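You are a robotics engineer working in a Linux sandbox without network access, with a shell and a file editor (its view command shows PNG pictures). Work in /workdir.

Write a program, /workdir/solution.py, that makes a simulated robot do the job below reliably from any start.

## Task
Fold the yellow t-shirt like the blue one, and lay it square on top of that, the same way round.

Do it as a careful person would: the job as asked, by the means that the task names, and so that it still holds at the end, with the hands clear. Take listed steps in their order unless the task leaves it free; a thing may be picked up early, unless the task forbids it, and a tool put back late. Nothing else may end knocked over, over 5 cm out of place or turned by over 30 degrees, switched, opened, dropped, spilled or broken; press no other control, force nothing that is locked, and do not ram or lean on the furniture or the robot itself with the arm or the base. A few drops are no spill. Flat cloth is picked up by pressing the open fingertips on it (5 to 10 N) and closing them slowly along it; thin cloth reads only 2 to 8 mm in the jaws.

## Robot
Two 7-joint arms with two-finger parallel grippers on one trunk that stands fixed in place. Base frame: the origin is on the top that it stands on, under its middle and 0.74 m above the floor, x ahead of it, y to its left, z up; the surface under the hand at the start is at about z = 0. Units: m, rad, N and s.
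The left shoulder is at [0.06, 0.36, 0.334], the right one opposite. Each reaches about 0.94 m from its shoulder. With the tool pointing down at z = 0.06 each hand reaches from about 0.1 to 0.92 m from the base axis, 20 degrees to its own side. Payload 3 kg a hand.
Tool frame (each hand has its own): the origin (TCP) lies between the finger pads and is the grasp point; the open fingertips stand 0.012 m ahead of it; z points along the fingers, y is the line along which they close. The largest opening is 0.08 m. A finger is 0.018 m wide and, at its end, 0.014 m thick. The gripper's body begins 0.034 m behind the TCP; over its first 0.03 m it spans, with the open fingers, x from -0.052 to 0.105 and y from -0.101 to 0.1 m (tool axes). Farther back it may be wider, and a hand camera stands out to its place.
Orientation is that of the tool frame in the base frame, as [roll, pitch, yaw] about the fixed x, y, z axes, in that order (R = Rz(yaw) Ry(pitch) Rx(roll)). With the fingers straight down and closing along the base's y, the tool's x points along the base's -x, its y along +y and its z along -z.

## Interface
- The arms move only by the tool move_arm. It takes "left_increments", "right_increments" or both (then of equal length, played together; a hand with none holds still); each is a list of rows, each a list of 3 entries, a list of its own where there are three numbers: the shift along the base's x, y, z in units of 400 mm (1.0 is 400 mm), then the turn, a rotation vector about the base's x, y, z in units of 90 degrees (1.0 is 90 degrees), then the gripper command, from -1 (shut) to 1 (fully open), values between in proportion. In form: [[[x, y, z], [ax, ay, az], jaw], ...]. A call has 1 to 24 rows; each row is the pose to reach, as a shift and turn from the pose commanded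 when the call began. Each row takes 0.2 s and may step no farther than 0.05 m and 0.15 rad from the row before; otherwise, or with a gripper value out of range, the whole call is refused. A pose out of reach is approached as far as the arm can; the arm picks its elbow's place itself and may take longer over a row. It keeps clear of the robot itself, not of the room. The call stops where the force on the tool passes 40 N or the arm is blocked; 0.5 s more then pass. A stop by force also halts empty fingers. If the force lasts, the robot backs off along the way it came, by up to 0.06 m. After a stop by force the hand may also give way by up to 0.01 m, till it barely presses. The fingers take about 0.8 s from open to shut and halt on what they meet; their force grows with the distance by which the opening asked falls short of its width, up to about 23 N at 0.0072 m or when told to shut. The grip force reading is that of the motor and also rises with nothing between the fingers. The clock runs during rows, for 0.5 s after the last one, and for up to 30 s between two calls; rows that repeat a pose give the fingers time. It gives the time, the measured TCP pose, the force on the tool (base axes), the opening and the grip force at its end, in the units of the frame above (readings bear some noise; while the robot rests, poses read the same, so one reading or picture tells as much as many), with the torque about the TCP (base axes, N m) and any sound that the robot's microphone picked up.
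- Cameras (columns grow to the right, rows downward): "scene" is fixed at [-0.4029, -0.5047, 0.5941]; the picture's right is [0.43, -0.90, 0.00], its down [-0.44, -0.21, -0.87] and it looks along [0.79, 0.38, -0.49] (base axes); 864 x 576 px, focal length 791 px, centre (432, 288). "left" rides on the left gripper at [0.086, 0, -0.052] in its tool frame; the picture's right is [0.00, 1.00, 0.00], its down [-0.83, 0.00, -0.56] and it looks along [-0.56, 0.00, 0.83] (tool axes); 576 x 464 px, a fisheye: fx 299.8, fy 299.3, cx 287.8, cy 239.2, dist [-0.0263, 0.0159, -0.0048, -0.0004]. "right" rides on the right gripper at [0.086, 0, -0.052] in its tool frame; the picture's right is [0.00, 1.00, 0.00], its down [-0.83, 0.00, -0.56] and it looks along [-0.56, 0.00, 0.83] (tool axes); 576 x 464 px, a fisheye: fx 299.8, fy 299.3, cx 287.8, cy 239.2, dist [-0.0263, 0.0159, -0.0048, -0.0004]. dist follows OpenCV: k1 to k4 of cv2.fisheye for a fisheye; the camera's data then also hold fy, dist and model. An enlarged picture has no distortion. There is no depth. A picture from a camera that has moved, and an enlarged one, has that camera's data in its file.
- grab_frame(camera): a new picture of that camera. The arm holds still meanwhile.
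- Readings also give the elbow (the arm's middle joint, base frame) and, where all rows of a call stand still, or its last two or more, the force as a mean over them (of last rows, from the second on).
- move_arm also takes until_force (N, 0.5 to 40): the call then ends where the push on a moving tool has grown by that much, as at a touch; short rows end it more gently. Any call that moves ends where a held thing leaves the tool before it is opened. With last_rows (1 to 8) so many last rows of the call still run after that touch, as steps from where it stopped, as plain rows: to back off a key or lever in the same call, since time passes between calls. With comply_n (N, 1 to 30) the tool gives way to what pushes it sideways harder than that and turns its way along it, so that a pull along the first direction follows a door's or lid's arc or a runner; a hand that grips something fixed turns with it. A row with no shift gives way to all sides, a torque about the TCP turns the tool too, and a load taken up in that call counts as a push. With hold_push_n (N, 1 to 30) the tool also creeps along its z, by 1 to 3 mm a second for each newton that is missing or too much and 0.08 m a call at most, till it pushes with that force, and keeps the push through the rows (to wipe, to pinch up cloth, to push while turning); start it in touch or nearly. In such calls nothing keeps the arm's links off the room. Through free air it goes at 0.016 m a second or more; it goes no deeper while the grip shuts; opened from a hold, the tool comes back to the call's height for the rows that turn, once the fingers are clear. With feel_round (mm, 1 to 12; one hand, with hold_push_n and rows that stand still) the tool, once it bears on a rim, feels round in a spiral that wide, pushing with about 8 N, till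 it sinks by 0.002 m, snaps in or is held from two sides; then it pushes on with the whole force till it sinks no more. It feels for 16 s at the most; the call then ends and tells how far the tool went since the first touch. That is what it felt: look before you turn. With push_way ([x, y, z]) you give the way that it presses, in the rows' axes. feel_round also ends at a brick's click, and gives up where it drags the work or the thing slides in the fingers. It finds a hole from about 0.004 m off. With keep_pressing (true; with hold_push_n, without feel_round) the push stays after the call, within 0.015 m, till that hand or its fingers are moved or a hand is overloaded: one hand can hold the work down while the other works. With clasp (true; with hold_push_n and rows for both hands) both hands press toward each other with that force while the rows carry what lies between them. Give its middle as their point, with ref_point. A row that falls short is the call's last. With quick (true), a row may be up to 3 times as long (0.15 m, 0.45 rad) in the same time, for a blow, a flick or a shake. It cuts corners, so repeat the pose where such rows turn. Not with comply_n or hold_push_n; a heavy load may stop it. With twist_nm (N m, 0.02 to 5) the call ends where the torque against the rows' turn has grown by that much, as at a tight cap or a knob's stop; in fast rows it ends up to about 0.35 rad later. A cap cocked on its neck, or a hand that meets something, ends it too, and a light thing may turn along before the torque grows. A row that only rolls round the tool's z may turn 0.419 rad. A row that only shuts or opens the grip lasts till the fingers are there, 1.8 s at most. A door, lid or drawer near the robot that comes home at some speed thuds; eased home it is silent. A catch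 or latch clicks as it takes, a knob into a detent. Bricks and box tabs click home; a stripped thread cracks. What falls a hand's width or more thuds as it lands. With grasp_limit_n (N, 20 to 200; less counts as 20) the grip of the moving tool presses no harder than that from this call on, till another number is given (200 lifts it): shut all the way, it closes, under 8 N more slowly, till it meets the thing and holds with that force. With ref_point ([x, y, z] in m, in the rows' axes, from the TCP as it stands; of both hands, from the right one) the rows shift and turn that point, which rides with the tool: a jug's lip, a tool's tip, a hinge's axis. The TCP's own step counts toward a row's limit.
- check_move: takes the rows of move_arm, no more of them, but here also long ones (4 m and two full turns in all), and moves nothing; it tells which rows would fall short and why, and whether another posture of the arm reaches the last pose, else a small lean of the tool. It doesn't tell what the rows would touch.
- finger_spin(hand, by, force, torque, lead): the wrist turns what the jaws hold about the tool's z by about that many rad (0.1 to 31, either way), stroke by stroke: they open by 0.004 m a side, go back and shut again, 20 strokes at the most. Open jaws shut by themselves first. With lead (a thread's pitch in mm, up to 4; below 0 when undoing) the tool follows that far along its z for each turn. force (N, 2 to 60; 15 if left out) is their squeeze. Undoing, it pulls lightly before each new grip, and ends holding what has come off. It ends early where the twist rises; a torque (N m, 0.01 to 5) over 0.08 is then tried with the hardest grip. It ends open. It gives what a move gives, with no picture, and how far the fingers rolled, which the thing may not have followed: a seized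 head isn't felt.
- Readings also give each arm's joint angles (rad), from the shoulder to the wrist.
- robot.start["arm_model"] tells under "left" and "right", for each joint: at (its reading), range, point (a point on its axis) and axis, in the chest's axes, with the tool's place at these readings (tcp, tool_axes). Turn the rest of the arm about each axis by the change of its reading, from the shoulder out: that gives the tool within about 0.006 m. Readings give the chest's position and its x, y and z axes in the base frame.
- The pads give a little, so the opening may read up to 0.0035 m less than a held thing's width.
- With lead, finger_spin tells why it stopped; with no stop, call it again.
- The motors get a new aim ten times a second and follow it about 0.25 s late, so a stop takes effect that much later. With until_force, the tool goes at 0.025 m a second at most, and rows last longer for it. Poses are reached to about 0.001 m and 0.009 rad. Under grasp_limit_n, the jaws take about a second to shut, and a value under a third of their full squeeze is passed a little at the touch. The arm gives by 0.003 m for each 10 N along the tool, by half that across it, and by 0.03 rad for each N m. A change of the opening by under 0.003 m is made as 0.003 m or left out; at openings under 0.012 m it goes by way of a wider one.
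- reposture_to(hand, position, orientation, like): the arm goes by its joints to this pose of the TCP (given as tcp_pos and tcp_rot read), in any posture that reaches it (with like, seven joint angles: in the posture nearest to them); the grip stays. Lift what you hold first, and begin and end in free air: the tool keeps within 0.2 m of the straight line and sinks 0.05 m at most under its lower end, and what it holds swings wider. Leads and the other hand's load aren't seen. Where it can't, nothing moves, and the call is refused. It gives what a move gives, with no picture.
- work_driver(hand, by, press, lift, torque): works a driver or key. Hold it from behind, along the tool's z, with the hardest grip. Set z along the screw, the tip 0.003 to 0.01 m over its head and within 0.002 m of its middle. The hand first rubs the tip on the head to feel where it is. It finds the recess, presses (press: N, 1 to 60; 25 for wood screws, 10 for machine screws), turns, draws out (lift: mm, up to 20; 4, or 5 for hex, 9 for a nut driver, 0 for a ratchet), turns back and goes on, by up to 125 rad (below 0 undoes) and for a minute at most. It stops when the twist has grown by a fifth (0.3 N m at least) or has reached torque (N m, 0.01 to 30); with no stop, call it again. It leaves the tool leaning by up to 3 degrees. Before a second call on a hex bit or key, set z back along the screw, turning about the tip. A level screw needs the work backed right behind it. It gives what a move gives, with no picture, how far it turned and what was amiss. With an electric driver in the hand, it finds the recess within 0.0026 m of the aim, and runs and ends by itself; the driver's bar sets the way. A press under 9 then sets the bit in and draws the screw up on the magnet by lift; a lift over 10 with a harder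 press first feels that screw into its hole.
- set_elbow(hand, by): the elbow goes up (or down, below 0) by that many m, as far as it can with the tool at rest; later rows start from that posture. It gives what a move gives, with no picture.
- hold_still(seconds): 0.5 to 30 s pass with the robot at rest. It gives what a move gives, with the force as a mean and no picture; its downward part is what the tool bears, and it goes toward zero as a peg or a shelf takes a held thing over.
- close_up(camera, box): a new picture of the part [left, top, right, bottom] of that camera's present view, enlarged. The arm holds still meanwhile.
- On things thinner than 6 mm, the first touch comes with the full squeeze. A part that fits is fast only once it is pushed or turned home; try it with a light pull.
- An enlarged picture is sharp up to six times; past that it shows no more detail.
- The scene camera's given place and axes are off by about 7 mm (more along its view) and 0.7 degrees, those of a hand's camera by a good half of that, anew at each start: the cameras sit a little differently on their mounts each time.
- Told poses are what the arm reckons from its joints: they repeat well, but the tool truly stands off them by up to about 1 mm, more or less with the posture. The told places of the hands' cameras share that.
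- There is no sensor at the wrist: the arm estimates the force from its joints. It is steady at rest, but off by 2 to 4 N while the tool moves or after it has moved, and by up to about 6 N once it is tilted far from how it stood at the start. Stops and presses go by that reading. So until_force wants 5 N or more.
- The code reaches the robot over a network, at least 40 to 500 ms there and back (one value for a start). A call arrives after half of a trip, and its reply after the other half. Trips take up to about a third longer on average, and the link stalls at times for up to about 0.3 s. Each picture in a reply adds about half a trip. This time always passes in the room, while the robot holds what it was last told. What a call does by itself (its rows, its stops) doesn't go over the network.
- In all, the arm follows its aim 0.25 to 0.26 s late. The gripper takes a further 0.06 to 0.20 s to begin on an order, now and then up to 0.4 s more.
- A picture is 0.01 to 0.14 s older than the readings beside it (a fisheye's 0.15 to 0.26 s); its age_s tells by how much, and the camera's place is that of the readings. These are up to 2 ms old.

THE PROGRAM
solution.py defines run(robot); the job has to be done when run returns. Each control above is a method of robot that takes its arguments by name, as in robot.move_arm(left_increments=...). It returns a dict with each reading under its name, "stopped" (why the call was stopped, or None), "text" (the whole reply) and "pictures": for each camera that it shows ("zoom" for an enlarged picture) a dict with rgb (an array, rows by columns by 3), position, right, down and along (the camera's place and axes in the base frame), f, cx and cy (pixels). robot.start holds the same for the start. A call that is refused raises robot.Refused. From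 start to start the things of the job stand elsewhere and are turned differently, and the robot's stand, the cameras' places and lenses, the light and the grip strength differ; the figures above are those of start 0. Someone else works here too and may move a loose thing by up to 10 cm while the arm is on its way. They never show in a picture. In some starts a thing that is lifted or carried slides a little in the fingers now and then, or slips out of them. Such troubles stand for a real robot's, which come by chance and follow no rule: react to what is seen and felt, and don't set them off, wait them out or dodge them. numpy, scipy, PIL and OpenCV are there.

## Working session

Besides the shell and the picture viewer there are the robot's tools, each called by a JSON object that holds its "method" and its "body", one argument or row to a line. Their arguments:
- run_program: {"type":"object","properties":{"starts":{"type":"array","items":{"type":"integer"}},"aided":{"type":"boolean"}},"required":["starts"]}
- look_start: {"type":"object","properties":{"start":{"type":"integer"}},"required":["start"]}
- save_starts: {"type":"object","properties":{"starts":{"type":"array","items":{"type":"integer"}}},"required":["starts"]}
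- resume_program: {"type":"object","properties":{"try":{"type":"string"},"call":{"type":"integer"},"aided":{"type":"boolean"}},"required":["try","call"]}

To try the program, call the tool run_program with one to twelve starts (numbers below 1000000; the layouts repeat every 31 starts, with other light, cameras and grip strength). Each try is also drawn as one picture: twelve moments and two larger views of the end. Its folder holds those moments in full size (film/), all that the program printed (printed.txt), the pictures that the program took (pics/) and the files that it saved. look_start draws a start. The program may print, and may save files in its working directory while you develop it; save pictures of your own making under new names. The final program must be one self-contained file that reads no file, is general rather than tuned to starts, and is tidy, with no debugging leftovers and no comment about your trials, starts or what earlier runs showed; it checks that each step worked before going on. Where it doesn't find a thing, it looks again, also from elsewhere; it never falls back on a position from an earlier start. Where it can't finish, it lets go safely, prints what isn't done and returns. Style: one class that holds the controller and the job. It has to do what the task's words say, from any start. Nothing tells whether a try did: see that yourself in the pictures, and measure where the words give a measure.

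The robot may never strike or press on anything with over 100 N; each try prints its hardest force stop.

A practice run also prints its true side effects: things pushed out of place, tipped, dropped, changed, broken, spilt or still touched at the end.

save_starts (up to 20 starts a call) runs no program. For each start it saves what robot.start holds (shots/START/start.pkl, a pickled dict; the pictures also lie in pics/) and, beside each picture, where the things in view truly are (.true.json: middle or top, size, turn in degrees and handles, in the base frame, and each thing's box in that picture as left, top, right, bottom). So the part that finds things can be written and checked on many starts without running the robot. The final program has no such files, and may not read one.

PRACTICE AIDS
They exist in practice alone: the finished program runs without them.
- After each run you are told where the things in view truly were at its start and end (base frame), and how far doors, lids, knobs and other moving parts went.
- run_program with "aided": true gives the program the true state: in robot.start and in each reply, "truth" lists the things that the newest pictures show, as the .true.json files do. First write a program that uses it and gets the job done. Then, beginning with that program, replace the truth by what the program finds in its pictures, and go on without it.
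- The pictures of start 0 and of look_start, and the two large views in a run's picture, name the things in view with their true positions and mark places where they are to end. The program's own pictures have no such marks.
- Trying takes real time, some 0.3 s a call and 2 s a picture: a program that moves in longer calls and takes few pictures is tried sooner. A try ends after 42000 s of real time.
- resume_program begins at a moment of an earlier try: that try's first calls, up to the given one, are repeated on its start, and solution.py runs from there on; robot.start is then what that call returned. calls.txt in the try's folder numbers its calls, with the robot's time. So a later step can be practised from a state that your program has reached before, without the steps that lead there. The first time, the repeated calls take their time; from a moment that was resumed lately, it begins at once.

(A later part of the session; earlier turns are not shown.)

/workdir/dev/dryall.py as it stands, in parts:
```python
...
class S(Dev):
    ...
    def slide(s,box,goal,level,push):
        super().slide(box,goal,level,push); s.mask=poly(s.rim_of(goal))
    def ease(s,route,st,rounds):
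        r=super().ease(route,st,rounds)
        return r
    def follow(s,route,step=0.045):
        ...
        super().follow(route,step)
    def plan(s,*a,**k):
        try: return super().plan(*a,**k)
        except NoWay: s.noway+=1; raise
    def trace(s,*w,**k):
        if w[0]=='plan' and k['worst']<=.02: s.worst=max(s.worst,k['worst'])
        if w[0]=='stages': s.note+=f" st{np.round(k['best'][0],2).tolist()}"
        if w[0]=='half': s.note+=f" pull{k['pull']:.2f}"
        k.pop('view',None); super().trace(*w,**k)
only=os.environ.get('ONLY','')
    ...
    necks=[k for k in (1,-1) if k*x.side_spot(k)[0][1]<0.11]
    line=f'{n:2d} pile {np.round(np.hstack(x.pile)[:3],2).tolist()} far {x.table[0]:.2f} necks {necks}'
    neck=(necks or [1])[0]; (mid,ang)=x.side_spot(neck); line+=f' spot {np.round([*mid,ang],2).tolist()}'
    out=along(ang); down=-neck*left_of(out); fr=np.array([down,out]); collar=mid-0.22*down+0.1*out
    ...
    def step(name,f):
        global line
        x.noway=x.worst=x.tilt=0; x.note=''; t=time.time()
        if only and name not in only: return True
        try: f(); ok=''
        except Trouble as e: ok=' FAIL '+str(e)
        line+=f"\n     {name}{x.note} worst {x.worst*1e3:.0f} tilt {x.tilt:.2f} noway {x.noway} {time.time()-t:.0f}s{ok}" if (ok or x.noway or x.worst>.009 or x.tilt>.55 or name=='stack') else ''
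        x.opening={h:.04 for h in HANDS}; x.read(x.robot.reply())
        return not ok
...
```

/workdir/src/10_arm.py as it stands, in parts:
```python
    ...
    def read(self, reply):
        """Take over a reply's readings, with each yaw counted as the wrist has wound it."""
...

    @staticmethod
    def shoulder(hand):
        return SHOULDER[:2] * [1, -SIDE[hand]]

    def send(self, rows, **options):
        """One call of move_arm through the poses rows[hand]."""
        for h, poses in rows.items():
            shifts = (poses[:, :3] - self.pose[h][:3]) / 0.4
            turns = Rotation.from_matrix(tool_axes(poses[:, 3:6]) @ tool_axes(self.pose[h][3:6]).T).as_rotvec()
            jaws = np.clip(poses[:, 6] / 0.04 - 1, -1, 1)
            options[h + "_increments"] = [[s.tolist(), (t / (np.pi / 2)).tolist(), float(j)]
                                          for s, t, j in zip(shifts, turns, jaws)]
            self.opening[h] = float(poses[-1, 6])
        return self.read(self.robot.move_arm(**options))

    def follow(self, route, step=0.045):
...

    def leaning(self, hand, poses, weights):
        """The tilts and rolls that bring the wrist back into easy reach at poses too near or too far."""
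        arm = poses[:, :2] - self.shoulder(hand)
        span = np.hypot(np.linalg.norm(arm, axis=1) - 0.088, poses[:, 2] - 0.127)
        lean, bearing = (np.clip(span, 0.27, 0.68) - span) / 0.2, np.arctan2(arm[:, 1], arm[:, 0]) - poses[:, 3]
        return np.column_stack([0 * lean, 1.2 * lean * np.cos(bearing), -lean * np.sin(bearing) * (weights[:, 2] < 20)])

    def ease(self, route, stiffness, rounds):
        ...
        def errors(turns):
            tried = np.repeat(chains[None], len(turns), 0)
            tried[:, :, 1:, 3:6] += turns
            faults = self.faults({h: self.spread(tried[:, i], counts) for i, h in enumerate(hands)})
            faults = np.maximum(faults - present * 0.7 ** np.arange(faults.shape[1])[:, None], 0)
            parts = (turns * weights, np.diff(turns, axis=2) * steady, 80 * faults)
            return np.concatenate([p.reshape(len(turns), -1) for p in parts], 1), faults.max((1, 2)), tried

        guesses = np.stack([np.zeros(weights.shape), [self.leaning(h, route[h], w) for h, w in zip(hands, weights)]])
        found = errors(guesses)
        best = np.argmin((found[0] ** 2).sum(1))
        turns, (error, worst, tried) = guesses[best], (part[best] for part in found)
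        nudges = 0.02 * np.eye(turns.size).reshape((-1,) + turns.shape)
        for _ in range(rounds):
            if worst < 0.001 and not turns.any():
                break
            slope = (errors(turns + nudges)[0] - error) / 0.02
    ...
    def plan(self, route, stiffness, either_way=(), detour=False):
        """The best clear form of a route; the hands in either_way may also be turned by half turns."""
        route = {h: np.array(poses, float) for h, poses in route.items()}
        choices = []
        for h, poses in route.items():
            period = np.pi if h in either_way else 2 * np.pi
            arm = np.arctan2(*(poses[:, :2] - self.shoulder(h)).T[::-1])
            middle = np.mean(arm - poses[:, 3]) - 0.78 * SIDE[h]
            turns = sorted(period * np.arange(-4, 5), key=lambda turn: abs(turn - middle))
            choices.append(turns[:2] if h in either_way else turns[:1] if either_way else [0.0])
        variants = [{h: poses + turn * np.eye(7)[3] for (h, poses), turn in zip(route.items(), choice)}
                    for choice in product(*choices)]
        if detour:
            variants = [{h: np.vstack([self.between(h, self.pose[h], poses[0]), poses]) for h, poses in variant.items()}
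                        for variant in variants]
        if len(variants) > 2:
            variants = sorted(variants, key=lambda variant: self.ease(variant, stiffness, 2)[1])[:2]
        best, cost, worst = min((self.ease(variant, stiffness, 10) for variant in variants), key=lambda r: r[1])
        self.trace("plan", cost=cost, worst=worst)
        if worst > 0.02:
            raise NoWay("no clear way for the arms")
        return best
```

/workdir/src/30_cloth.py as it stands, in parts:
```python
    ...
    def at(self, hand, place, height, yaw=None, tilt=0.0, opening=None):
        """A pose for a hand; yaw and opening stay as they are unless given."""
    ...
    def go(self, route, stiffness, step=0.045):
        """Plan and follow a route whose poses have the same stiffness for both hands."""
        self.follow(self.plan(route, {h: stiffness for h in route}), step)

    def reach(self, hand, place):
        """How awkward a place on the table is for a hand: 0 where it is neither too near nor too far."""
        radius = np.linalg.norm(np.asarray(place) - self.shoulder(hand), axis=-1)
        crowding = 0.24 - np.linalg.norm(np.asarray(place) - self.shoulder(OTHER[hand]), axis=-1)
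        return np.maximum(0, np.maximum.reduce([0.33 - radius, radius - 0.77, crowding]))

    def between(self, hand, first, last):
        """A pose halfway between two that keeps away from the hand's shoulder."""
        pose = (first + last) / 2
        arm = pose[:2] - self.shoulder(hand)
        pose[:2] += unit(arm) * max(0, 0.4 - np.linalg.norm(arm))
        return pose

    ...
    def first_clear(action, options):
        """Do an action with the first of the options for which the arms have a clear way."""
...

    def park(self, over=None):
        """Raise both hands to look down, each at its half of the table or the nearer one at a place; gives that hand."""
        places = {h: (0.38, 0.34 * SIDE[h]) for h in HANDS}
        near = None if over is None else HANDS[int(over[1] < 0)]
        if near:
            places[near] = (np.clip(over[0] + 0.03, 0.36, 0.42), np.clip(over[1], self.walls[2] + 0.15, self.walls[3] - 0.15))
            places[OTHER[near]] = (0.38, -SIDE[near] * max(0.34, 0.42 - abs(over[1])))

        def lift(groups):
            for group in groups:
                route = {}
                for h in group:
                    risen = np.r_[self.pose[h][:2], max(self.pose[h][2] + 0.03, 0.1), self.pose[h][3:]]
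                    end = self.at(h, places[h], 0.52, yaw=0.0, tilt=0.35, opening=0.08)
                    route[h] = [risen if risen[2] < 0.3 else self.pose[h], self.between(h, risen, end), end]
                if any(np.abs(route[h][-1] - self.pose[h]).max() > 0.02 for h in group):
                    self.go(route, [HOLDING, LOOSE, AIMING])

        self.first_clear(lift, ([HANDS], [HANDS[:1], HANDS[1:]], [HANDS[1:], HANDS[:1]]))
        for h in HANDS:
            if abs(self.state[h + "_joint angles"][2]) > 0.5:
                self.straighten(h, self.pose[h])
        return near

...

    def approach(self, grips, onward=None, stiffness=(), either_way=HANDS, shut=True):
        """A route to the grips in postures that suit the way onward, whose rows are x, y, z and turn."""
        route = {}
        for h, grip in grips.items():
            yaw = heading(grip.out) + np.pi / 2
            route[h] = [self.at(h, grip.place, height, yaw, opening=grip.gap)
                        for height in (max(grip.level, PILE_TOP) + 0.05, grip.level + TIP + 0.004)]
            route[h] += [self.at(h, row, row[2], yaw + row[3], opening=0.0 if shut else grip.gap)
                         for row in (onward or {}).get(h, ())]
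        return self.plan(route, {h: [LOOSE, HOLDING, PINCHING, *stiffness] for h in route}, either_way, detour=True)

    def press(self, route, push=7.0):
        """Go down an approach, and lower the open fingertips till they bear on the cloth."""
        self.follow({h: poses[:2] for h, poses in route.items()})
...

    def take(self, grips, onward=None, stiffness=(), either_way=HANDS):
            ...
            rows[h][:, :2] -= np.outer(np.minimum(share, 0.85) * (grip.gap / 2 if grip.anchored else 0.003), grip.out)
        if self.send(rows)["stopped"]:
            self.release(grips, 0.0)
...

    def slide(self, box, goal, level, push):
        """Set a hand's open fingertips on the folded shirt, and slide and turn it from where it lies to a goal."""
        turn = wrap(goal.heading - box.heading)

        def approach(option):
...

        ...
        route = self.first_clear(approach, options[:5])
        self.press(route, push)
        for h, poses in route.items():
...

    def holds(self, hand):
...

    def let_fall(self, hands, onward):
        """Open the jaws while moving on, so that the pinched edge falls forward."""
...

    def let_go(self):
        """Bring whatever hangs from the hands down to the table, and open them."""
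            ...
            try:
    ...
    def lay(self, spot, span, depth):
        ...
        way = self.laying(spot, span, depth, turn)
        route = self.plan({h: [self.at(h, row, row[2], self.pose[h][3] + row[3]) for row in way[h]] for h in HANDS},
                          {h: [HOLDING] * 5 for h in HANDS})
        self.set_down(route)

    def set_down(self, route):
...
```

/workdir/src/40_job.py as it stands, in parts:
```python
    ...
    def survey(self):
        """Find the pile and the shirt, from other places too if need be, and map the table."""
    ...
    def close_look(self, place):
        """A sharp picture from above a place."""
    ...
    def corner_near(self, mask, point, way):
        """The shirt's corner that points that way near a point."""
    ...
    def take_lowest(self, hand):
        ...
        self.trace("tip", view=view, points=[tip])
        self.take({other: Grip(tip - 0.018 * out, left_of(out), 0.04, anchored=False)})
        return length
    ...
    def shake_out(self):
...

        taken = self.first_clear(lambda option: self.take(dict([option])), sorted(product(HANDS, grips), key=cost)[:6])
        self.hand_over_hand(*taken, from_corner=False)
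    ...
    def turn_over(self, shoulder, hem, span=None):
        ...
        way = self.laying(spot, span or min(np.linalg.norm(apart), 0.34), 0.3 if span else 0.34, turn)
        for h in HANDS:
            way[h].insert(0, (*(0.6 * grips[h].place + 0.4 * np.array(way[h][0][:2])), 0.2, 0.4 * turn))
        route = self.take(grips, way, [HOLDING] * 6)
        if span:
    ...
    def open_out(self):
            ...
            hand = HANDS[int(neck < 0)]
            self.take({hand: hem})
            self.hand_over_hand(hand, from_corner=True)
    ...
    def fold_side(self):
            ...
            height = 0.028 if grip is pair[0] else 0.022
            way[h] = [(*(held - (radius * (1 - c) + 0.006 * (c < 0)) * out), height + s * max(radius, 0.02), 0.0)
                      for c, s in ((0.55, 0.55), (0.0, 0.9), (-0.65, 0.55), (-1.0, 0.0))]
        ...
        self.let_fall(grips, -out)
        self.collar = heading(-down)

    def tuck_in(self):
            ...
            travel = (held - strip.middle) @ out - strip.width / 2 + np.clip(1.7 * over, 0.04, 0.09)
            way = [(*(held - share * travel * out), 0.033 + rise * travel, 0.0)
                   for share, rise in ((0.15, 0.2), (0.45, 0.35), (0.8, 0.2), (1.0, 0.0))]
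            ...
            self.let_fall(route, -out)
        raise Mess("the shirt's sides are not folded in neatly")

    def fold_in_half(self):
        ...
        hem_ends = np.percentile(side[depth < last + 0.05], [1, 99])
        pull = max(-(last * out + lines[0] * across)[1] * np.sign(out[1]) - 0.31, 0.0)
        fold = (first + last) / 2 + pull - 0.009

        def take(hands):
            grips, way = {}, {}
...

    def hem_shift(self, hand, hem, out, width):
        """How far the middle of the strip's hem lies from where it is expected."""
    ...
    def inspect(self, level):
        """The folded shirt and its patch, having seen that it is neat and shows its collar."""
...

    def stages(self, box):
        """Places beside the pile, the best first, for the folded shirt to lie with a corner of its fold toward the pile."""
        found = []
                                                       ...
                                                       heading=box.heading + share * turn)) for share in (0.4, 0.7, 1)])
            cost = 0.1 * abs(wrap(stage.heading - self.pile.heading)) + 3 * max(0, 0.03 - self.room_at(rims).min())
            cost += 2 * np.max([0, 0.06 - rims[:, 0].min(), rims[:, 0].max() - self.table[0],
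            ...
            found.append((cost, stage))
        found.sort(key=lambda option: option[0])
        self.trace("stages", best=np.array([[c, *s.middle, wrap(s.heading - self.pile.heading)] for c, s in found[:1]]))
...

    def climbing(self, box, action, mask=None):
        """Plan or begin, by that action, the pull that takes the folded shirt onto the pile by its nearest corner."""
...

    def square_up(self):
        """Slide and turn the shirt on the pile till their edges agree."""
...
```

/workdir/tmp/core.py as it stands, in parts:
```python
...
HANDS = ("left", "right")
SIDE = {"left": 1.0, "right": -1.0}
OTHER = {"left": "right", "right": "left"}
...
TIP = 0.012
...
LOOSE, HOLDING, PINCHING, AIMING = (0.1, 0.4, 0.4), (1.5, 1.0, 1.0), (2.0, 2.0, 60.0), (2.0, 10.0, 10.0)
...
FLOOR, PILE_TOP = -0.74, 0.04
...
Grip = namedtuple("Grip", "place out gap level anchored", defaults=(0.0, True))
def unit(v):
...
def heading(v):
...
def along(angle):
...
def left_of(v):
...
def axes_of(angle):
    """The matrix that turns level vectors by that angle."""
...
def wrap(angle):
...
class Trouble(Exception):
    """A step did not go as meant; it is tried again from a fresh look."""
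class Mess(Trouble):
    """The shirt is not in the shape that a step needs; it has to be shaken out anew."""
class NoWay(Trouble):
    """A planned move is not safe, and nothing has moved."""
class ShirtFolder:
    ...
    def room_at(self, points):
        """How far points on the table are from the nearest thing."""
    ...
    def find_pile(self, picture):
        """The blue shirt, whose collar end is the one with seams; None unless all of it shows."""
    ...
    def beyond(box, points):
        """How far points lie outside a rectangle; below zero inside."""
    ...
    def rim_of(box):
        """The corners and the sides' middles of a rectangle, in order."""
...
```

```bash
cd /workdir && for n in 2 26; do tail -9 tmp/dry_start$n/log.txt | cut -c1-330; done; for n in 11 20 19 12; do echo == $n; grep -A6 " half " tmp/dry_start$n/log.txt | grep -v press | cut -c1-400; done; grep faults tmp/dry_start{12,0,11}/log.txt | cut -c1-330
```

```text
  78.3     4 plan cost=0.146 worst=0.001
  87.9     4 press z=[16.2] push=[5.4]
  89.8     4 pinched l:[ 0.36   0.038  0.52  -0.     0.35  -0.   ] F[0, 0, 0] w=0.004 q=[0.3, -0.2, 0.3, 1.8, 0.3, 1.8, 0.7] r:[ 0.237  0.141  0.016  2.772 -0.002 -0.   ] F[0, 0, np.float64(5.399999977501975)] w=0.004 q=[1.0, 0.6, 0.2, 2.2, -0.3, 0.4, -1.3]
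  96.0     5   faults [(0, 'r.joint', 0.2), (0, 'r.lag', 0.123), (0, 'r.mast', 0.008), (0, 'r.table', 0.109), (0, 'arms', 0.071), (1, 'r.joint', 0.252), (1, 'r.lag', 0.019), (2, 'r.joint', 0.3)] {'left': [[0.36, 0.04, 0.52, -0.04, 0.3, 0.02], [0.36, 0.31, 0.52, -0.01, 0.35, -0.0]], 'right': [[0.18, 0.24, 0.1, 2.84, -0.11, 1.1], 
  96.0     5 plan cost=25.083 worst=0.049
  96.0     5   faults [(0, 'arms', 0.071), (1, 'arms', 0.071), (2, 'arms', 0.071)] {'left': [[0.36, 0.04, 0.52, -0.0, 0.35, -0.0], [0.36, 0.31, 0.52, 0.0, 0.35, 0.0]]}
  96.0     5 plan cost=119.231 worst=0.065
  96.0     5   faults [(0, 'r.joint', 0.086), (0, 'r.lag', 0.054), (0, 'r.mast', 0.007), (0, 'r.table', 0.108), (0, 'arms', 0.07), (1, 'r.lag', 0.017), (1, 'arms', 0.025)] {'right': [[0.18, 0.24, 0.1, 3.04, -0.35, 1.04], [0.38, -0.34, 0.52, -0.01, 0.35, 0.0]]}
  96.0     5 plan cost=25.155 worst=0.037
  73.7     7 plan cost=0.056 worst=0.0
  77.6     7 plan cost=0.032 worst=0.0
  82.1     7 packet box=[ 0.459 -0.033  6.694  0.215  0.184] front=0.1 offset=[0. 0.] over=0.001 fill=1.018
  82.1     7 staged pile=[ 0.315 -0.33   0.311  0.204  0.169] off=[-0.  0.] turn=0.001
  82.1     7 plan cost=0.12 worst=0.0
  89.0     7 press z=[16.2] push=[5.4]
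  90.9     7 pinched l:[ 0.41  -0.132  0.016 -0.452 -0.    -0.   ] F[0, 0, np.float64(5.399999980399282)] w=0.004 q=[0.6, 0.7, 0.4, 1.9, -0.5, 0.5, 0.8] r:[ 0.42  -0.033  0.52  -0.     0.35   0.   ] F[0, 0, 0] w=0.004 q=[0.2, -0.0, 0.4, 1.6, 0.2, 1.9, 0.7]
  97.5     7 plan cost=0.675 worst=0.006
 103.0     7 short []
== 11
  27.6     2 half pull=0.0 length=0.411
  27.6     3   faults [(1, 'l.joint', 0.007), (1, 'arms', 0.016), (2, 'arms', 0.01), (3, 'arms', 0.009), (4, 'arms', 0.008), (5, 'arms', 0.007)] {'left': [[0.42, 0.19, 0.3, 0.53, 0.63, -0.72], [0.37, -0.24, 0.03, 0.26, -0.09, -0.35]], 'right': [[0.4, 0.05, 0.31, -0.61, 1.03, 0.17], [0.51, -0.2, 0.03, 0.33, 0.42, 0.11]]}
  27.6     4   faults [(1, 'l.joint', 0.013), (1, 'arms', 0.019), (2, 'r.table', 0.017), (3, 'r.table', 0.01), (3, 'arms', 0.006), (4, 'arms', 0.008), (5, 'arms', 0.006), (8, 'l.mast', 0.019), (9, 'l.mast', 0.02)] {'left': [[0.42, 0.19, 0.3, -0.63, 0.18, 0.22], [0.37, -0.24, 0.03, -2.85, 0.16, 0.15]], 'right': [[0.4, 0.05, 0.31, 1.72, -0.62, -0.12], [0.51, -0.2, 0.03, 3.52, -0.51, 0.09]]}
  27.6     4 plan cost=12.161 worst=0.015
  37.4     4 pinched l:[ 0.263  0.094  0.015  0.387  0.186 -0.001] F[0, 0, np.float64(8.399936320309335)] w=0.004 q=[0.8, 0.3, 0.2, 2.8, 0.9, 0.2, 0.5] r:[0.4   0.139 0.015 0.238 0.702 0.001] F[0, 0, np.float64(8.399999016894341)] w=0.004 q=[0.7, 1.0, 0.2, 1.4, 0.2, 1.4, 0.5]
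  45.3     4 plan cost=0.094 worst=0.0
== 20
  27.4     2 half pull=0.0 length=0.411
  27.4     4 plan cost=6.414 worst=0.006
  37.6     4 pinched l:[ 0.273  0.104  0.015  0.34   0.039 -0.   ] F[0, 0, np.float64(8.399604638440822)] w=0.004 q=[1.3, 0.3, -0.2, 2.8, 1.1, 0.1, 0.4] r:[0.41  0.149 0.015 0.349 0.498 0.   ] F[0, 0, np.float64(8.399999438433646)] w=0.004 q=[0.8, 0.9, 0.1, 1.5, 0.2, 1.2, 0.5]
  45.3     4 plan cost=0.157 worst=0.001
  51.8     5 survey table=[ 0.66  -0.82   0.574] walls=[-0.2    0.66  -0.84   0.594] pile=[ 0.254 -0.5    0.313  0.208  0.171] shirt=[ 0.169 -0.058]
  51.8     5 plan cost=0.024 worst=0.0
== 19
  25.3     2 half pull=0.243 length=0.412
  25.3     3   faults [(1, 'arms', 0.056), (2, 'r.mast', 0.024), (2, 'arms', 0.051), (3, 'r.mast', 0.018), (3, 'arms', 0.036), (4, 'r.joint', 0.031), (4, 'arms', 0.03), (5, 'r.joint', 0.065), (5, 'arms', 0.022), (6, 'r.joint', 0.076), (6, 'arms', 0.062), (7, 'r.joint', 0.152), (7, 'arms', 0.096), (8, 'r.joint', 0.154), (8, 'arms', 0.098), (9, 'r.joint', 0.173), (9, 'arms', 0.099)] {'right': [[0.32
  25.3     3   faults [(1, 'arms', 0.071), (2, 'arms', 0.061), (3, 'arms', 0.039), (4, 'arms', 0.018), (5, 'arms', 0.027), (6, 'arms', 0.031), (7, 'arms', 0.027), (8, 'arms', 0.03), (9, 'arms', 0.032)] {'right': [[0.32, -0.06, 0.3, 1.58, 0.08, -0.1], [0.23, 0.29, 0.03, 2.97, 0.05, -0.39]], 'left': [[0.44, 0.22, 0.31, -0.09, 0.11, -0.03], [0.37, 0.27, 0.03, -0.16, 0.23, -0.14]]}
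  25.3     3 plan cost=125.041 worst=0.074
  25.3     3 half pull=0.243 length=0.412
  25.3     4   faults [(1, 'l.joint', 0.035), (1, 'r.lag', 0.012), (1, 'arms', 0.026), (2, 'l.joint', 0.033), (2, 'arms', 0.016), (3, 'l.joint', 0.022), (3, 'arms', 0.012), (6, 'arms', 0.012), (7, 'l.joint', 0.011), (7, 'arms', 0.023), (8, 'l.joint', 0.012), (8, 'arms', 0.019), (9, 'l.joint', 0.012), (9, 'r.table', 0.01), (9, 'arms', 0.014)] {'left': [[0.42, 0.19, 0.31, -2.08, -0.5, 0.42], [0.23, 
  25.3     5   faults [(0, 'r.lag', 0.006), (1, 'l.joint', 0.015), (1, 'r.lag', 0.055), (1, 'arms', 0.016), (2, 'l.joint', 0.017), (2, 'arms', 0.016), (3, 'l.joint', 0.015), (3, 'arms', 0.009), (4, 'l.joint', 0.009), (7, 'arms', 0.01), (8, 'l.joint', 0.008), (8, 'arms', 0.016), (9, 'l.joint', 0.009), (9, 'arms', 0.016)] {'left': [[0.42, 0.19, 0.31, -0.34, 0.06, -0.39], [0.23, 0.29, 0.03, -0.26, 0.
  25.3     5 plan cost=21.89 worst=0.019
  37.8     5 pinched l:[ 0.223  0.178  0.016 -0.172  0.073 -0.009] F[0, 0, np.float64(5.444751369962215)] w=0.004 q=[0.5, 0.3, 0.5, 3.0, 0.7, -0.1, 0.1] r:[ 0.363  0.169  0.015  3.257  0.041 -0.001] F[0, 0, np.float64(8.399999833804632)] w=0.004 q=[0.3, 0.9, 0.8, 1.9, -1.0, 0.7, -1.6]
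  46.9     5 plan cost=0.239 worst=0.003
== 12
  29.8     2 half pull=0.0 length=0.411
  29.8     3   faults [(0, 'arms', 0.037), (1, 'r.lag', 0.011), (1, 'arms', 0.062), (2, 'arms', 0.067), (3, 'l.joint', 0.007), (3, 'arms', 0.053), (4, 'l.joint', 0.007), (5, 'l.joint', 0.01), (8, 'l.mast', 0.028), (9, 'l.mast', 0.036)] {'left': [[0.43, 0.21, 0.3, 0.03, -0.11, -0.43], [0.38, -0.23, 0.03, 0.31, -0.3, -0.06]], 'right': [[0.41, 0.06, 0.31, 1.61, 0.3, -0.21], [0.52, -0.19, 0.03, 3.44, 
  29.8     3 plan cost=4.37 worst=0.003
  39.8     3 pinched l:[ 0.273  0.104  0.015  0.269 -0.026 -0.   ] F[0, 0, np.float64(8.399974006949268)] w=0.004 q=[1.0, 0.3, -0.0, 2.9, 0.3, -0.1, 0.9] r:[0.41  0.149 0.015 0.364 0.393 0.   ] F[0, 0, np.float64(8.399999758655204)] w=0.004 q=[0.8, 0.9, 0.1, 1.6, 0.1, 1.0, 0.5]
  47.5     4 plan cost=0.212 worst=0.001
  52.2     4 survey table=[ 0.66  -0.924  0.484] walls=[-0.2    0.66  -0.944  0.504] pile=[ 0.317 -0.505  0.558  0.206  0.169] shirt=[ 0.178 -0.151]
tmp/dry_start12/log.txt:   3.3     1   faults [(0, 'l.wall', 0.048), (1, 'l.wall', 0.015), (2, 'l.wall', 0.02)] {'left': [[0.38, 0.34, 0.52, 0.18, 0.08, 0.38], [0.38, 0.4, 0.52, -0.15, 0.49, 0.01]], 'right': [[0.38, -0.34, 0.52, -0.0, 0.35, -0.0], [0.42, -0.02, 0.52, 0.0, 0.35, 0.0]]}
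tmp/dry_start12/log.txt:  29.8     3   faults [(0, 'arms', 0.037), (1, 'r.lag', 0.011), (1, 'arms', 0.062), (2, 'arms', 0.067), (3, 'l.joint', 0.007), (3, 'arms', 0.053), (4, 'l.joint', 0.007), (5, 'l.joint', 0.01), (8, 'l.mast', 0.028), (9, 'l.mast', 0.036)] {'left': [[0.43, 0.21, 0.3, 0.03, -0.11, -0.43], [0.38, -0.23, 0.03, 0
tmp/dry_start0/log.txt:  28.2     6   faults [(2, 'arms', 0.013), (3, 'arms', 0.012), (8, 'l.joint', 0.006), (9, 'l.joint', 0.01)] {'left': [[0.42, 0.19, 0.3, -0.47, -0.42, -1.11], [0.37, -0.24, 0.03, 0.27, -0.03, -0.14]], 'right': [[0.4, 0.05, 0.31, 1.39, -0.08, -0.06], [0.51, -0.2, 0.03, 3.44, -0.39, -0.09]]}
tmp/dry_start0/log.txt:  49.4     6   faults [(0, 'r.wall', 0.026), (0, 'arms', 0.015), (1, 'l.joint', 0.016), (1, 'arms', 0.007), (2, 'l.wall', 0.02)] {'left': [[0.38, -0.28, 0.1, 0.38, -0.1, 0.01], [0.38, 0.34, 0.52, -0.06, 0.86, 0.15]], 'right': [[0.52, -0.23, 0.1, 3.38, -0.36, -0.5], [0.38, -0.34, 0.52, -0.0, 0.35, -0.0]]}
tmp/dry_start0/log.txt:  49.4     6   faults [(0, 'l.mast', 0.014), (0, 'arms', 0.014), (1, 'l.joint', 0.015), (1, 'arms', 0.013), (2, 'l.wall', 0.018)] {'left': [[0.38, -0.28, 0.1, 0.22, -0.19, -0.05], [0.38, 0.34, 0.52, -0.34, 0.9, 0.04]]}
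tmp/dry_start11/log.txt:   3.3     0   faults [(0, 'l.wall', 0.021), (1, 'l.wall', 0.012), (2, 'l.wall', 0.016)] {'left': [[0.38, 0.34, 0.52, 0.03, 0.36, 0.06], [0.38, 0.39, 0.52, 0.02, 0.45, 0.05]], 'right': [[0.38, -0.34, 0.52, -0.0, 0.35, 0.0], [0.42, -0.03, 0.52, 0.0, 0.35, 0.0]]}
tmp/dry_start11/log.txt:  27.6     3   faults [(1, 'l.joint', 0.007), (1, 'arms', 0.016), (2, 'arms', 0.01), (3, 'arms', 0.009), (4, 'arms', 0.008), (5, 'arms', 0.007)] {'left': [[0.42, 0.19, 0.3, 0.53, 0.63, -0.72], [0.37, -0.24, 0.03, 0.26, -0.09, -0.35]], 'right': [[0.4, 0.05, 0.31, -0.61, 1.03, 0.17], [0.51, -0.2, 0.03, 0.33
tmp/dry_start11/log.txt:  27.6     4   faults [(1, 'l.joint', 0.013), (1, 'arms', 0.019), (2, 'r.table', 0.017), (3, 'r.table', 0.01), (3, 'arms', 0.006), (4, 'arms', 0.008), (5, 'arms', 0.006), (8, 'l.mast', 0.019), (9, 'l.mast', 0.02)] {'left': [[0.42, 0.19, 0.3, -0.63, 0.18, 0.22], [0.37, -0.24, 0.03, -2.85, 0.16, 0.15]], 'ri
```

```bash
cd /workdir && python - <<'E'
def sub(path, old, new):
    s=open(path).read(); assert s.count(old)==1, (path, old[:60], s.count(old)); open(path,'w').write(s.replace(old,new))
def between(path, a, b, new):
    s=open(path).read(); i=s.index(a); j=s.index(b,i); open(path,'w').write(s[:i]+new+s[j:])
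A='src/10_arm.py'
between(A,'    def leaning(','    def ease(','''    def leanings(self, route, weights):
        """First guesses at the hands' turns: none, wrists drawn back into easy reach, and wrists leaning apart too."""
        guesses = np.zeros((3,) + weights.shape)
        for i, (h, poses) in enumerate(route.items()):
            arm = poses[:, :2] - self.shoulder(h)
            radius = np.linalg.norm(arm, axis=1, keepdims=True)
            span = np.hypot(radius - 0.088, poses[:, 2:3] - 0.127)
            gap = poses[:, :2] - route.get(OTHER[h], poses)[:, :2]
            reaching = arm / radius * (np.clip(span, 0.27, 0.68) - span) / 0.2
            parting = 2 * gap * (np.linalg.norm(gap, axis=1, keepdims=True) < 0.22)
            for guess, lean in zip(guesses[1:], (reaching, reaching + parting)):
                ahead = along(poses[:, 3]).T
                guess[i, :, 1] = 1.2 * (lean * ahead).sum(1)
                guess[i, :, 2] = -(lean * left_of(ahead)).sum(1) * (weights[i, :, 2] < 20)
        return guesses

''')
sub(A,'''guesses = np.stack([np.zeros(weights.shape), [self.leaning(h, route[h], w) for h, w in zip(hands, weights)]])''','guesses = self.leanings(route, weights)')
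between(A,'    def plan(','        route = {h: np.array(poses','''    def plan(self, route, stiffness, detour=False):
        """The cost and the best form of a route; with a detour to its start, the hands may be turned by half turns."""
''')
between(A,'        choices = []','            arm = np.arctan2','''        choices = []
        for h, poses in route.items():
''')
between(A,'            turns = sorted(period','        variants = [{h: poses','''            choices.append(sorted(np.pi * np.arange(-6, 7), key=lambda turn: abs(turn - middle))[:2] if detour else [0.0])
''')
between(A,'        if worst > 0.02:','        return best','')
sub(A,'        return best','        return (cost if worst < 0.02 else np.inf), best')

C='src/30_cloth.py'
sub(C,'''        """Plan and follow a route whose poses have the same stiffness for both hands."""
        self.follow(self.plan(route, {h: stiffness for h in route}), step)''','''        """Plan and follow a route whose poses have the same stiffness for both hands."""
        self.follow(self.clear([(route, stiffness)]), step)

    def clear(self, options, detour=False):
        """The planned form of the first easy one of some routes, or else of the easiest."""
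        least, best = np.inf, None
        for route, stiffness in options:
            cost, eased = self.plan(route, {h: stiffness for h in route}, detour)
            if cost < least:
                least, best = cost, eased
            if least < 1.2 * len(route) ** 2:
                break
        if best is None:
            raise NoWay("no clear way for the arms")
        return best''')
sub(C,'''        """A pose halfway between two that keeps away from the hand's shoulder."""
        pose = (first + last) / 2
''','''        """A pose halfway between two, turned much like the lower one, that keeps away from the hand's shoulder."""
        pose = (first + last) / 2
        pose[3] += 0.35 * (last[3] - first[3]) * np.sign(first[2] - last[2])
''')
between(C,'    @staticmethod\n    def first_clear','        for h in HANDS:\n            if abs(self.state','''    def park(self, over=None):
        """Raise both hands to look down, each at its half of the table or one of them at a place; gives that hand."""
        low, high = self.walls[2:] + [0.16, -0.16]
        places, near = {h: (0.38, 0.34 * SIDE[h]) for h in HANDS}, None
        if over is not None:
            near = HANDS[int(over[1] < np.clip(0, low + 0.42, high - 0.42))]
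            places[near] = (np.clip(over[0] + 0.03, 0.36, 0.42), np.clip(over[1], low, high))
            places[OTHER[near]] = (0.38, -SIDE[near] * max(0.34, 0.42 - SIDE[near] * over[1]))
        route = {}
        for h, pose in self.pose.items():
            risen = np.r_[pose[:2], max(pose[2], min(pose[2] + 0.05, 0.14)), pose[3:]]
            end = self.at(h, places[h], 0.52, yaw=0.0, tilt=0.35, opening=0.08)
            if np.abs(end - pose).max() > 0.025:
                route[h] = [risen, self.between(h, risen, end), end]
        stiffness = [HOLDING, LOOSE, AIMING]
        options = [(route, stiffness)]
        if len(route) == 2:
            options += [({h: poses[:1] * 2 + poses[1:] if h == late else poses + poses[-1:] for h, poses in route.items()},
                         [HOLDING, LOOSE, LOOSE, AIMING]) for late in HANDS]
        if route:
            self.follow(self.clear(options))
''')
between(C,'    def approach(','    def press(','''    def approach(self, options, sliding=False):
        """The route for the best of some options, each of them the hands' grips and ways onward (x, y, z, turn)."""
        routes = []
        for grips, ways in options:
            route = {}
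            for h, grip in grips.items():
                yaw = heading(grip.out) + np.pi / 2
                route[h] = [self.at(h, grip.place, height, yaw, opening=grip.gap)
                            for height in (max(grip.level, PILE_TOP) + 0.05, grip.level + TIP + 0.004)]
                route[h] += [self.at(h, row, row[2], yaw + row[3], opening=grip.gap * sliding) for row in ways.get(h, ())]
            routes.append((route, [LOOSE, HOLDING, PINCHING] + [PINCHING if sliding else HOLDING] * (len(route[h]) - 2)))
        try:
            return self.clear(routes, detour=True)
        except NoWay:
            if any(self.holds(h) for h in HANDS):
                raise
            self.park()
            return self.clear(routes, detour=True)

''')
between(C,'    def take(','        if self.send(rows)','''    def take(self, *options):
        """Pinch the cloth as in the best of the options; gives the poses of the ways onward."""
        route = self.approach(options)
        grips = next(grips for grips, _ in options if grips.keys() == route.keys()
                     and all(np.allclose(grips[h].place, route[h][1, :2]) for h in grips))
        self.press(route)
        rows, share = {}, np.array([0.2, 0.4, 0.6, 0.8, 1.0, 1.0])
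        for h, grip in grips.items():
            rows[h] = np.tile(self.pose[h], (len(share), 1))
            rows[h][:, 6] *= 1 - share
            rows[h][:, :2] -= np.outer(np.minimum(share, 0.85) * (grip.gap / 2 if grip.anchored else 0.003), grip.out)
''')
between(C,'        turn = wrap(goal.heading - box.heading)','        self.press(route, push)','''        turn, options = wrap(goal.heading - box.heading), []
        for h, shift in product(HANDS, (0.0, 0.025, 0.05, -0.03)):
            offset = shift * unit((box.middle + goal.middle) / 2 - self.shoulder(h))
            way = np.array([(*(box.middle + share * (goal.middle - box.middle) + axes_of((share - 0.5) * turn) @ offset),
                             level + TIP + 0.002, share * turn) for share in np.linspace(0, 1, 4)])
            arm = min(way[:, :2] - self.shoulder(h), key=np.linalg.norm)
            grip = Grip(way[0, :2], along(heading(arm) + (np.pi - turn) / 2), 0.08, level)
            options.append((self.reach(h, way[:, :2]).max() + 0.3 * abs(shift), {h: grip}, {h: way[1:]}))
        route = self.approach([option[1:] for option in sorted(options, key=lambda option: option[0])[:5]], sliding=True)
''')
between(C,'    def let_fall(','    def let_go(','''    @staticmethod
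    def and_off(way):
        """A way with one more row, 4 cm on and 3 cm up, for the hand to leave by."""
        way = np.array(way)
        return np.vstack([way, way[-1] + [*(0.04 * unit(way[-1, :2] - way[-3, :2])), 0.03, 0]])

    def put(self, route, step=0.025):
        """Follow a route, and open the jaws on its last leg, so that the pinched edge falls forward."""
        self.follow({h: poses[:-1] for h, poses in route.items()}, step)
        shares = np.tile([0, 0, 0.1, 0.45, 0.8, 1.0], (7, 1)).T
        shares[:, 2] **= 3
        rows = {h: self.pose[h] + shares * np.clip(poses[-1] - poses[-2], -0.15, 0.15) for h, poses in route.items()}
        self.send({h: np.column_stack([poses[:, :6], np.full(len(poses), 0.025)]) for h, poses in rows.items()})

''')
sub(C,'''        route = self.plan({h: [self.at(h, row, row[2], self.pose[h][3] + row[3]) for row in way[h]] for h in HANDS},
                          {h: [HOLDING] * 5 for h in HANDS})
        self.set_down(route)''','''        route = {h: [self.at(h, row, row[2], self.pose[h][3] + row[3]) for row in way[h]] for h in HANDS}
        self.set_down(self.clear([(route, [HOLDING] * 5)]))''')

J='src/40_job.py'
sub(J,'self.take({other: Grip(tip - 0.018 * out, left_of(out), 0.04, anchored=False)})','self.take(({other: Grip(tip - 0.018 * out, left_of(out), 0.04, anchored=False)}, {}))')
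sub(J,'''taken = self.first_clear(lambda option: self.take(dict([option])), sorted(product(HANDS, grips), key=cost)[:6])''','''taken = self.take(*(({hand: grip}, {}) for hand, grip in sorted(product(HANDS, grips), key=cost)[:6]))''')
sub(J,'self.take(grips, way, [HOLDING] * 6)','self.take((grips, way))')
sub(J,'self.take({hand: hem})','self.take(({hand: hem}, {}))')
between(J,'            way[h] = [(*(held - (radius * (1 - c)','        self.collar = heading(-down)','''            way[h] = self.and_off([(*(held - (radius * (1 - c) + 0.006 * (c < 0)) * out), height + s * max(radius, 0.02), 0)
                                   for c, s in ((0.55, 0.55), (0.0, 0.9), (-0.65, 0.55), (-1.0, 0.0))])
        self.trace("fold", points=[g.place for g in pair], lines=[[top, top + 0.4 * crease]])
        self.put(self.take((grips, way)))
''')
between(J,'            way = [(*(held - share * travel','        raise Mess("the shirt\'s sides','''            way = self.and_off([(*(held - share * travel * out), 0.033 + rise * travel, 0)
                                for share, rise in ((0.15, 0.2), (0.45, 0.35), (0.8, 0.2), (1.0, 0.0))])
            self.put(self.take(*self.either_hand(grip, way)))
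''')
sub(C,'    def take(self, *options):','''    def either_hand(self, grip, way):
        """The options for one hand's work, the hand that reaches better first."""
        places = np.vstack([grip.place, way[:, :2]])
        hands = sorted(HANDS, key=lambda h: self.reach(h, places).max() - 0.02 * SIDE[h] * places[:, 1].mean())
        return [({h: grip}, {h: way}) for h in hands]

    def take(self, *options):''')
between(J,'        pull = max(-(last','    def hem_shift','''        hem = last * out + hem_ends.mean() * across
        near, options = HANDS[int(hem[1] < 0)], []
        for limit, hands in product((0.27, 0.21), ((OTHER[near], near), (near, OTHER[near]))):
            pull = max(abs(hem[1]) - limit, 0.0) / abs(out[1])
            fold, grips, ways = (first + last) / 2 + pull - 0.009, {}, {}
            for h, line, shoulder in zip(hands, lines, shoulders):
                grips[h] = Grip((shoulder - 0.012) * out + line * across, out, 0.036, 0.002)
                radius = shoulder - 0.028 + pull - fold
                stations = [(radius - 0.7 * pull - 0.015, 0.075, 0), (radius - 0.045, 0.13, 0)]
                stations += [(c * radius, 0.03 + s * radius, (1 - c) / 2)
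                             for c, s in ((-0.1, 0.86), (-0.55, 0.58), (-0.9, 0.2), (-1.0, 0.0))]
                ways[h] = self.and_off([(*((fold + ahead) * out + (line + share * (hem_ends.mean() - lines.mean())) * across),
                                         height, 0) for ahead, height, share in stations])
            options.append((grips, ways))
        self.trace("half", hem=hem, length=first - last, points=[g.place for g in grips.values()])
        route = self.take(*options)
        hem += ((route[hands[1]][-2, :2] - ways[hands[1]][-2, :2]) @ out + pull) * out
        self.follow({h: poses[:3] for h, poses in route.items()}, 0.03)
        shift = self.hem_shift(OTHER[near], hem, out, np.ptp(hem_ends))
        self.put({h: poses[3:] + np.outer([0.6, 1, 1, 1], np.r_[shift, np.zeros(5)]) for h, poses in route.items()})
        self.shirt_at, self.collar = hem + 0.1 * out, heading(-out)

''')
sub(J,'''        hem += ((route[hands[1]][-2, :2] - ways[hands[1]][-2, :2]) @ out + pull) * out
''','''        hem += ((sum(route[h][-2, :2] - ways[h][-2, :2] for h in HANDS) / 2) @ out + pull) * out
''')
sub(J,'3 * max(0, 0.03 - self.room_at(rims).min())','10 * max(0, 0.025 - self.room_at(rims).min())')
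between(J,'    def climbing(','    def square_up','''    def climb(self, box, mask):
        """Draw the folded shirt onto the pile by the nearest corner of its fold."""
        corner = min(self.rim_of(box)[2:5:2], key=lambda point: np.linalg.norm(point - self.pile.middle))
        out = unit(corner - box.middle)
        tip = self.corner_near(mask, corner, out)
        grip = Grip(tip - 0.014 * out, out, 0.04, 0.003)
        held, onward = grip.place - 0.017 * out, unit(self.pile.middle - tip)
        end = self.pile.middle + (np.linalg.norm(held - box.middle) + 0.003) * onward
        turn = wrap(heading(onward) - heading(out))
        way = self.and_off([(*(held + 0.012 * onward), 0.06, 0), (*(held + 0.055 * onward), 0.085, turn),
                            (*self.pile.middle, 0.078, turn), (*end, 0.066, turn)])
        self.put(self.take(*self.either_hand(grip, way)), 0.022)
        self.shirt_at = self.pile.middle

    def stack(self):
        """Slide the folded shirt up to the pile and draw it on, corner first."""
        self.survey()
        box, mask = self.inspect(0.0)
        for _ in range(3):
            stage = self.find_stage(box)
            self.slide(box, stage, 0.003, 7.0)
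            self.collar = stage.heading
            self.pile = self.find_pile(self.close_look(self.pile.middle)) or self.pile
            box, mask = self.inspect(0.0)
            self.trace("staged", pile=np.hstack(self.pile), off=box.middle - stage.middle, turn=wrap(box.heading - stage.heading))
            gap = self.beyond(self.pile, self.rim_of(box)).min()
            if np.linalg.norm(box.middle - stage.middle) < 0.04 and abs(wrap(box.heading - stage.heading)) < 0.25 and gap > 0.025:
                self.climb(box, mask)
                return
        raise Trouble("the shirt does not come to lie beside the pile")

''')
sub(J,'''    def stages(self, box):
        """Places beside the pile, the best first, for''','''    def find_stage(self, box):
        """The best place beside the pile for''')
between(J,'        found.sort(key','    def climb(','''        cost, stage = min(found, key=lambda option: option[0])
        self.trace("stages", best=np.array([[cost, *stage.middle, wrap(stage.heading - self.pile.heading)]]))
        return stage

''')
sub('dev/dryall.py','''        try: return super().plan(*a,**k)
        except NoWay: s.noway+=1; raise
''','''        s.cost,r=super().plan(*a,**k); return s.cost,r
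    def clear(s,options,detour=False):
        s.seen=[]
        try: r=super().clear(options,detour)
        except NoWay: s.noway+=1; raise
        c,w=min(q for q in s.seen if q[1]<.02); s.worst=max(s.worst,w); s.top=max(getattr(s,'top',0),c); return r
''')
sub('dev/dryall.py',"if w[0]=='plan' and k['worst']<=.02: s.worst=max(s.worst,k['worst'])","if w[0]=='plan': s.seen.append((k['cost'],k['worst']))")
sub('dev/dryall.py','''        if w[0]=='half': s.note+=f" pull{k['pull']:.2f}"
''','')
sub('dev/dryall.py',"x.noway=x.worst=x.tilt=0","x.noway=x.worst=x.tilt=x.top=0")
sub('dev/dryall.py',"worst {x.worst*1e3:.0f}","cost {x.top:.1f} worst {x.worst*1e3:.0f}")
sub('dev/dryall.py'," or name=='stack') else",") else")
sub('dev/dryall.py','''line+=f"\\n     {name}''','''line+=f" | {name}''')
sub('dev/dryall.py',"line=f'{n:2d} pile {np.round(np.hstack(x.pile)[:3],2).tolist()} far {x.table[0]:.2f} necks {necks}'","line=f'{n:2d}'")
sub('dev/dryall.py',"; line+=f' spot {np.round([*mid,ang],2).tolist()}'","")
sub('dev/dryall.py',"    neck=(necks or [1])[0];","    neck=(necks or [1])[int(os.environ.get('NECK',0))];")
E
dev/build.sh dev/e12.py; cat > dev/dryall.sh <<'E'
#!/bin/sh
cd /workdir; (python dev/dryall.py $(seq 0 2 30) > tmp/a.txt 2>&1 & python dev/dryall.py $(seq 1 2 30) > tmp/b.txt 2>&1; wait); cat tmp/a.txt tmp/b.txt | grep -v '^ \?[0-9]*$'
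E
chmod +x dev/dryall.sh; dev/dryall.sh
```

```text
 0 | half cost 4.6 worst 4 tilt 0.67 noway 0 2s
 2 | half cost 4.1 worst 3 tilt 0.61 noway 0 2s
 4 | half cost 4.5 worst 3 tilt 0.55 noway 0 2s
 6 | half cost 4.2 worst 2 tilt 0.66 noway 0 2s
 8 | half cost 3.8 worst 3 tilt 0.58 noway 0 2s
10 | half cost 5.2 worst 4 tilt 0.82 noway 0 8s | stack st[0.05, 0.41, -0.35, 0.02] cost 1.7 worst 8 tilt 0.78 noway 0 2s
14 | half cost 4.5 worst 3 tilt 0.59 noway 0 5s
16 | half cost 3.9 worst 3 tilt 0.61 noway 0 2s
18 | half cost 5.1 worst 4 tilt 0.64 noway 0 9s
22 | half cost 5.0 worst 2 tilt 0.56 noway 0 9s
24 | half cost 5.4 worst 2 tilt 0.69 noway 0 7s
26 | half cost 4.4 worst 2 tilt 0.56 noway 0 3s | stack st[0.03, 0.46, -0.03, 0.1] cost 0.4 worst 1 tilt 0.83 noway 0 1s
28 | half cost 4.5 worst 7 tilt 0.72 noway 0 7s
30 | half cost 4.4 worst 3 tilt 0.65 noway 0 2s
 1 | half cost 5.3 worst 3 tilt 0.64 noway 0 7s
 5 | half cost 4.6 worst 4 tilt 0.56 noway 0 2s
 7 | half cost 5.2 worst 2 tilt 0.65 noway 0 8s
 9 | half cost 5.3 worst 2 tilt 0.65 noway 0 9s
13 | half cost 4.7 worst 4 tilt 0.57 noway 0 2s
15 | half cost 5.1 worst 4 tilt 0.64 noway 0 9s
19 | half cost 4.2 worst 5 tilt 0.61 noway 0 2s
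25 | half cost 4.8 worst 3 tilt 0.58 noway 0 2s | stack st[0.16, 0.2, -0.13, 1.32] cost 0.2 worst 1 tilt 0.56 noway 0 1s
```

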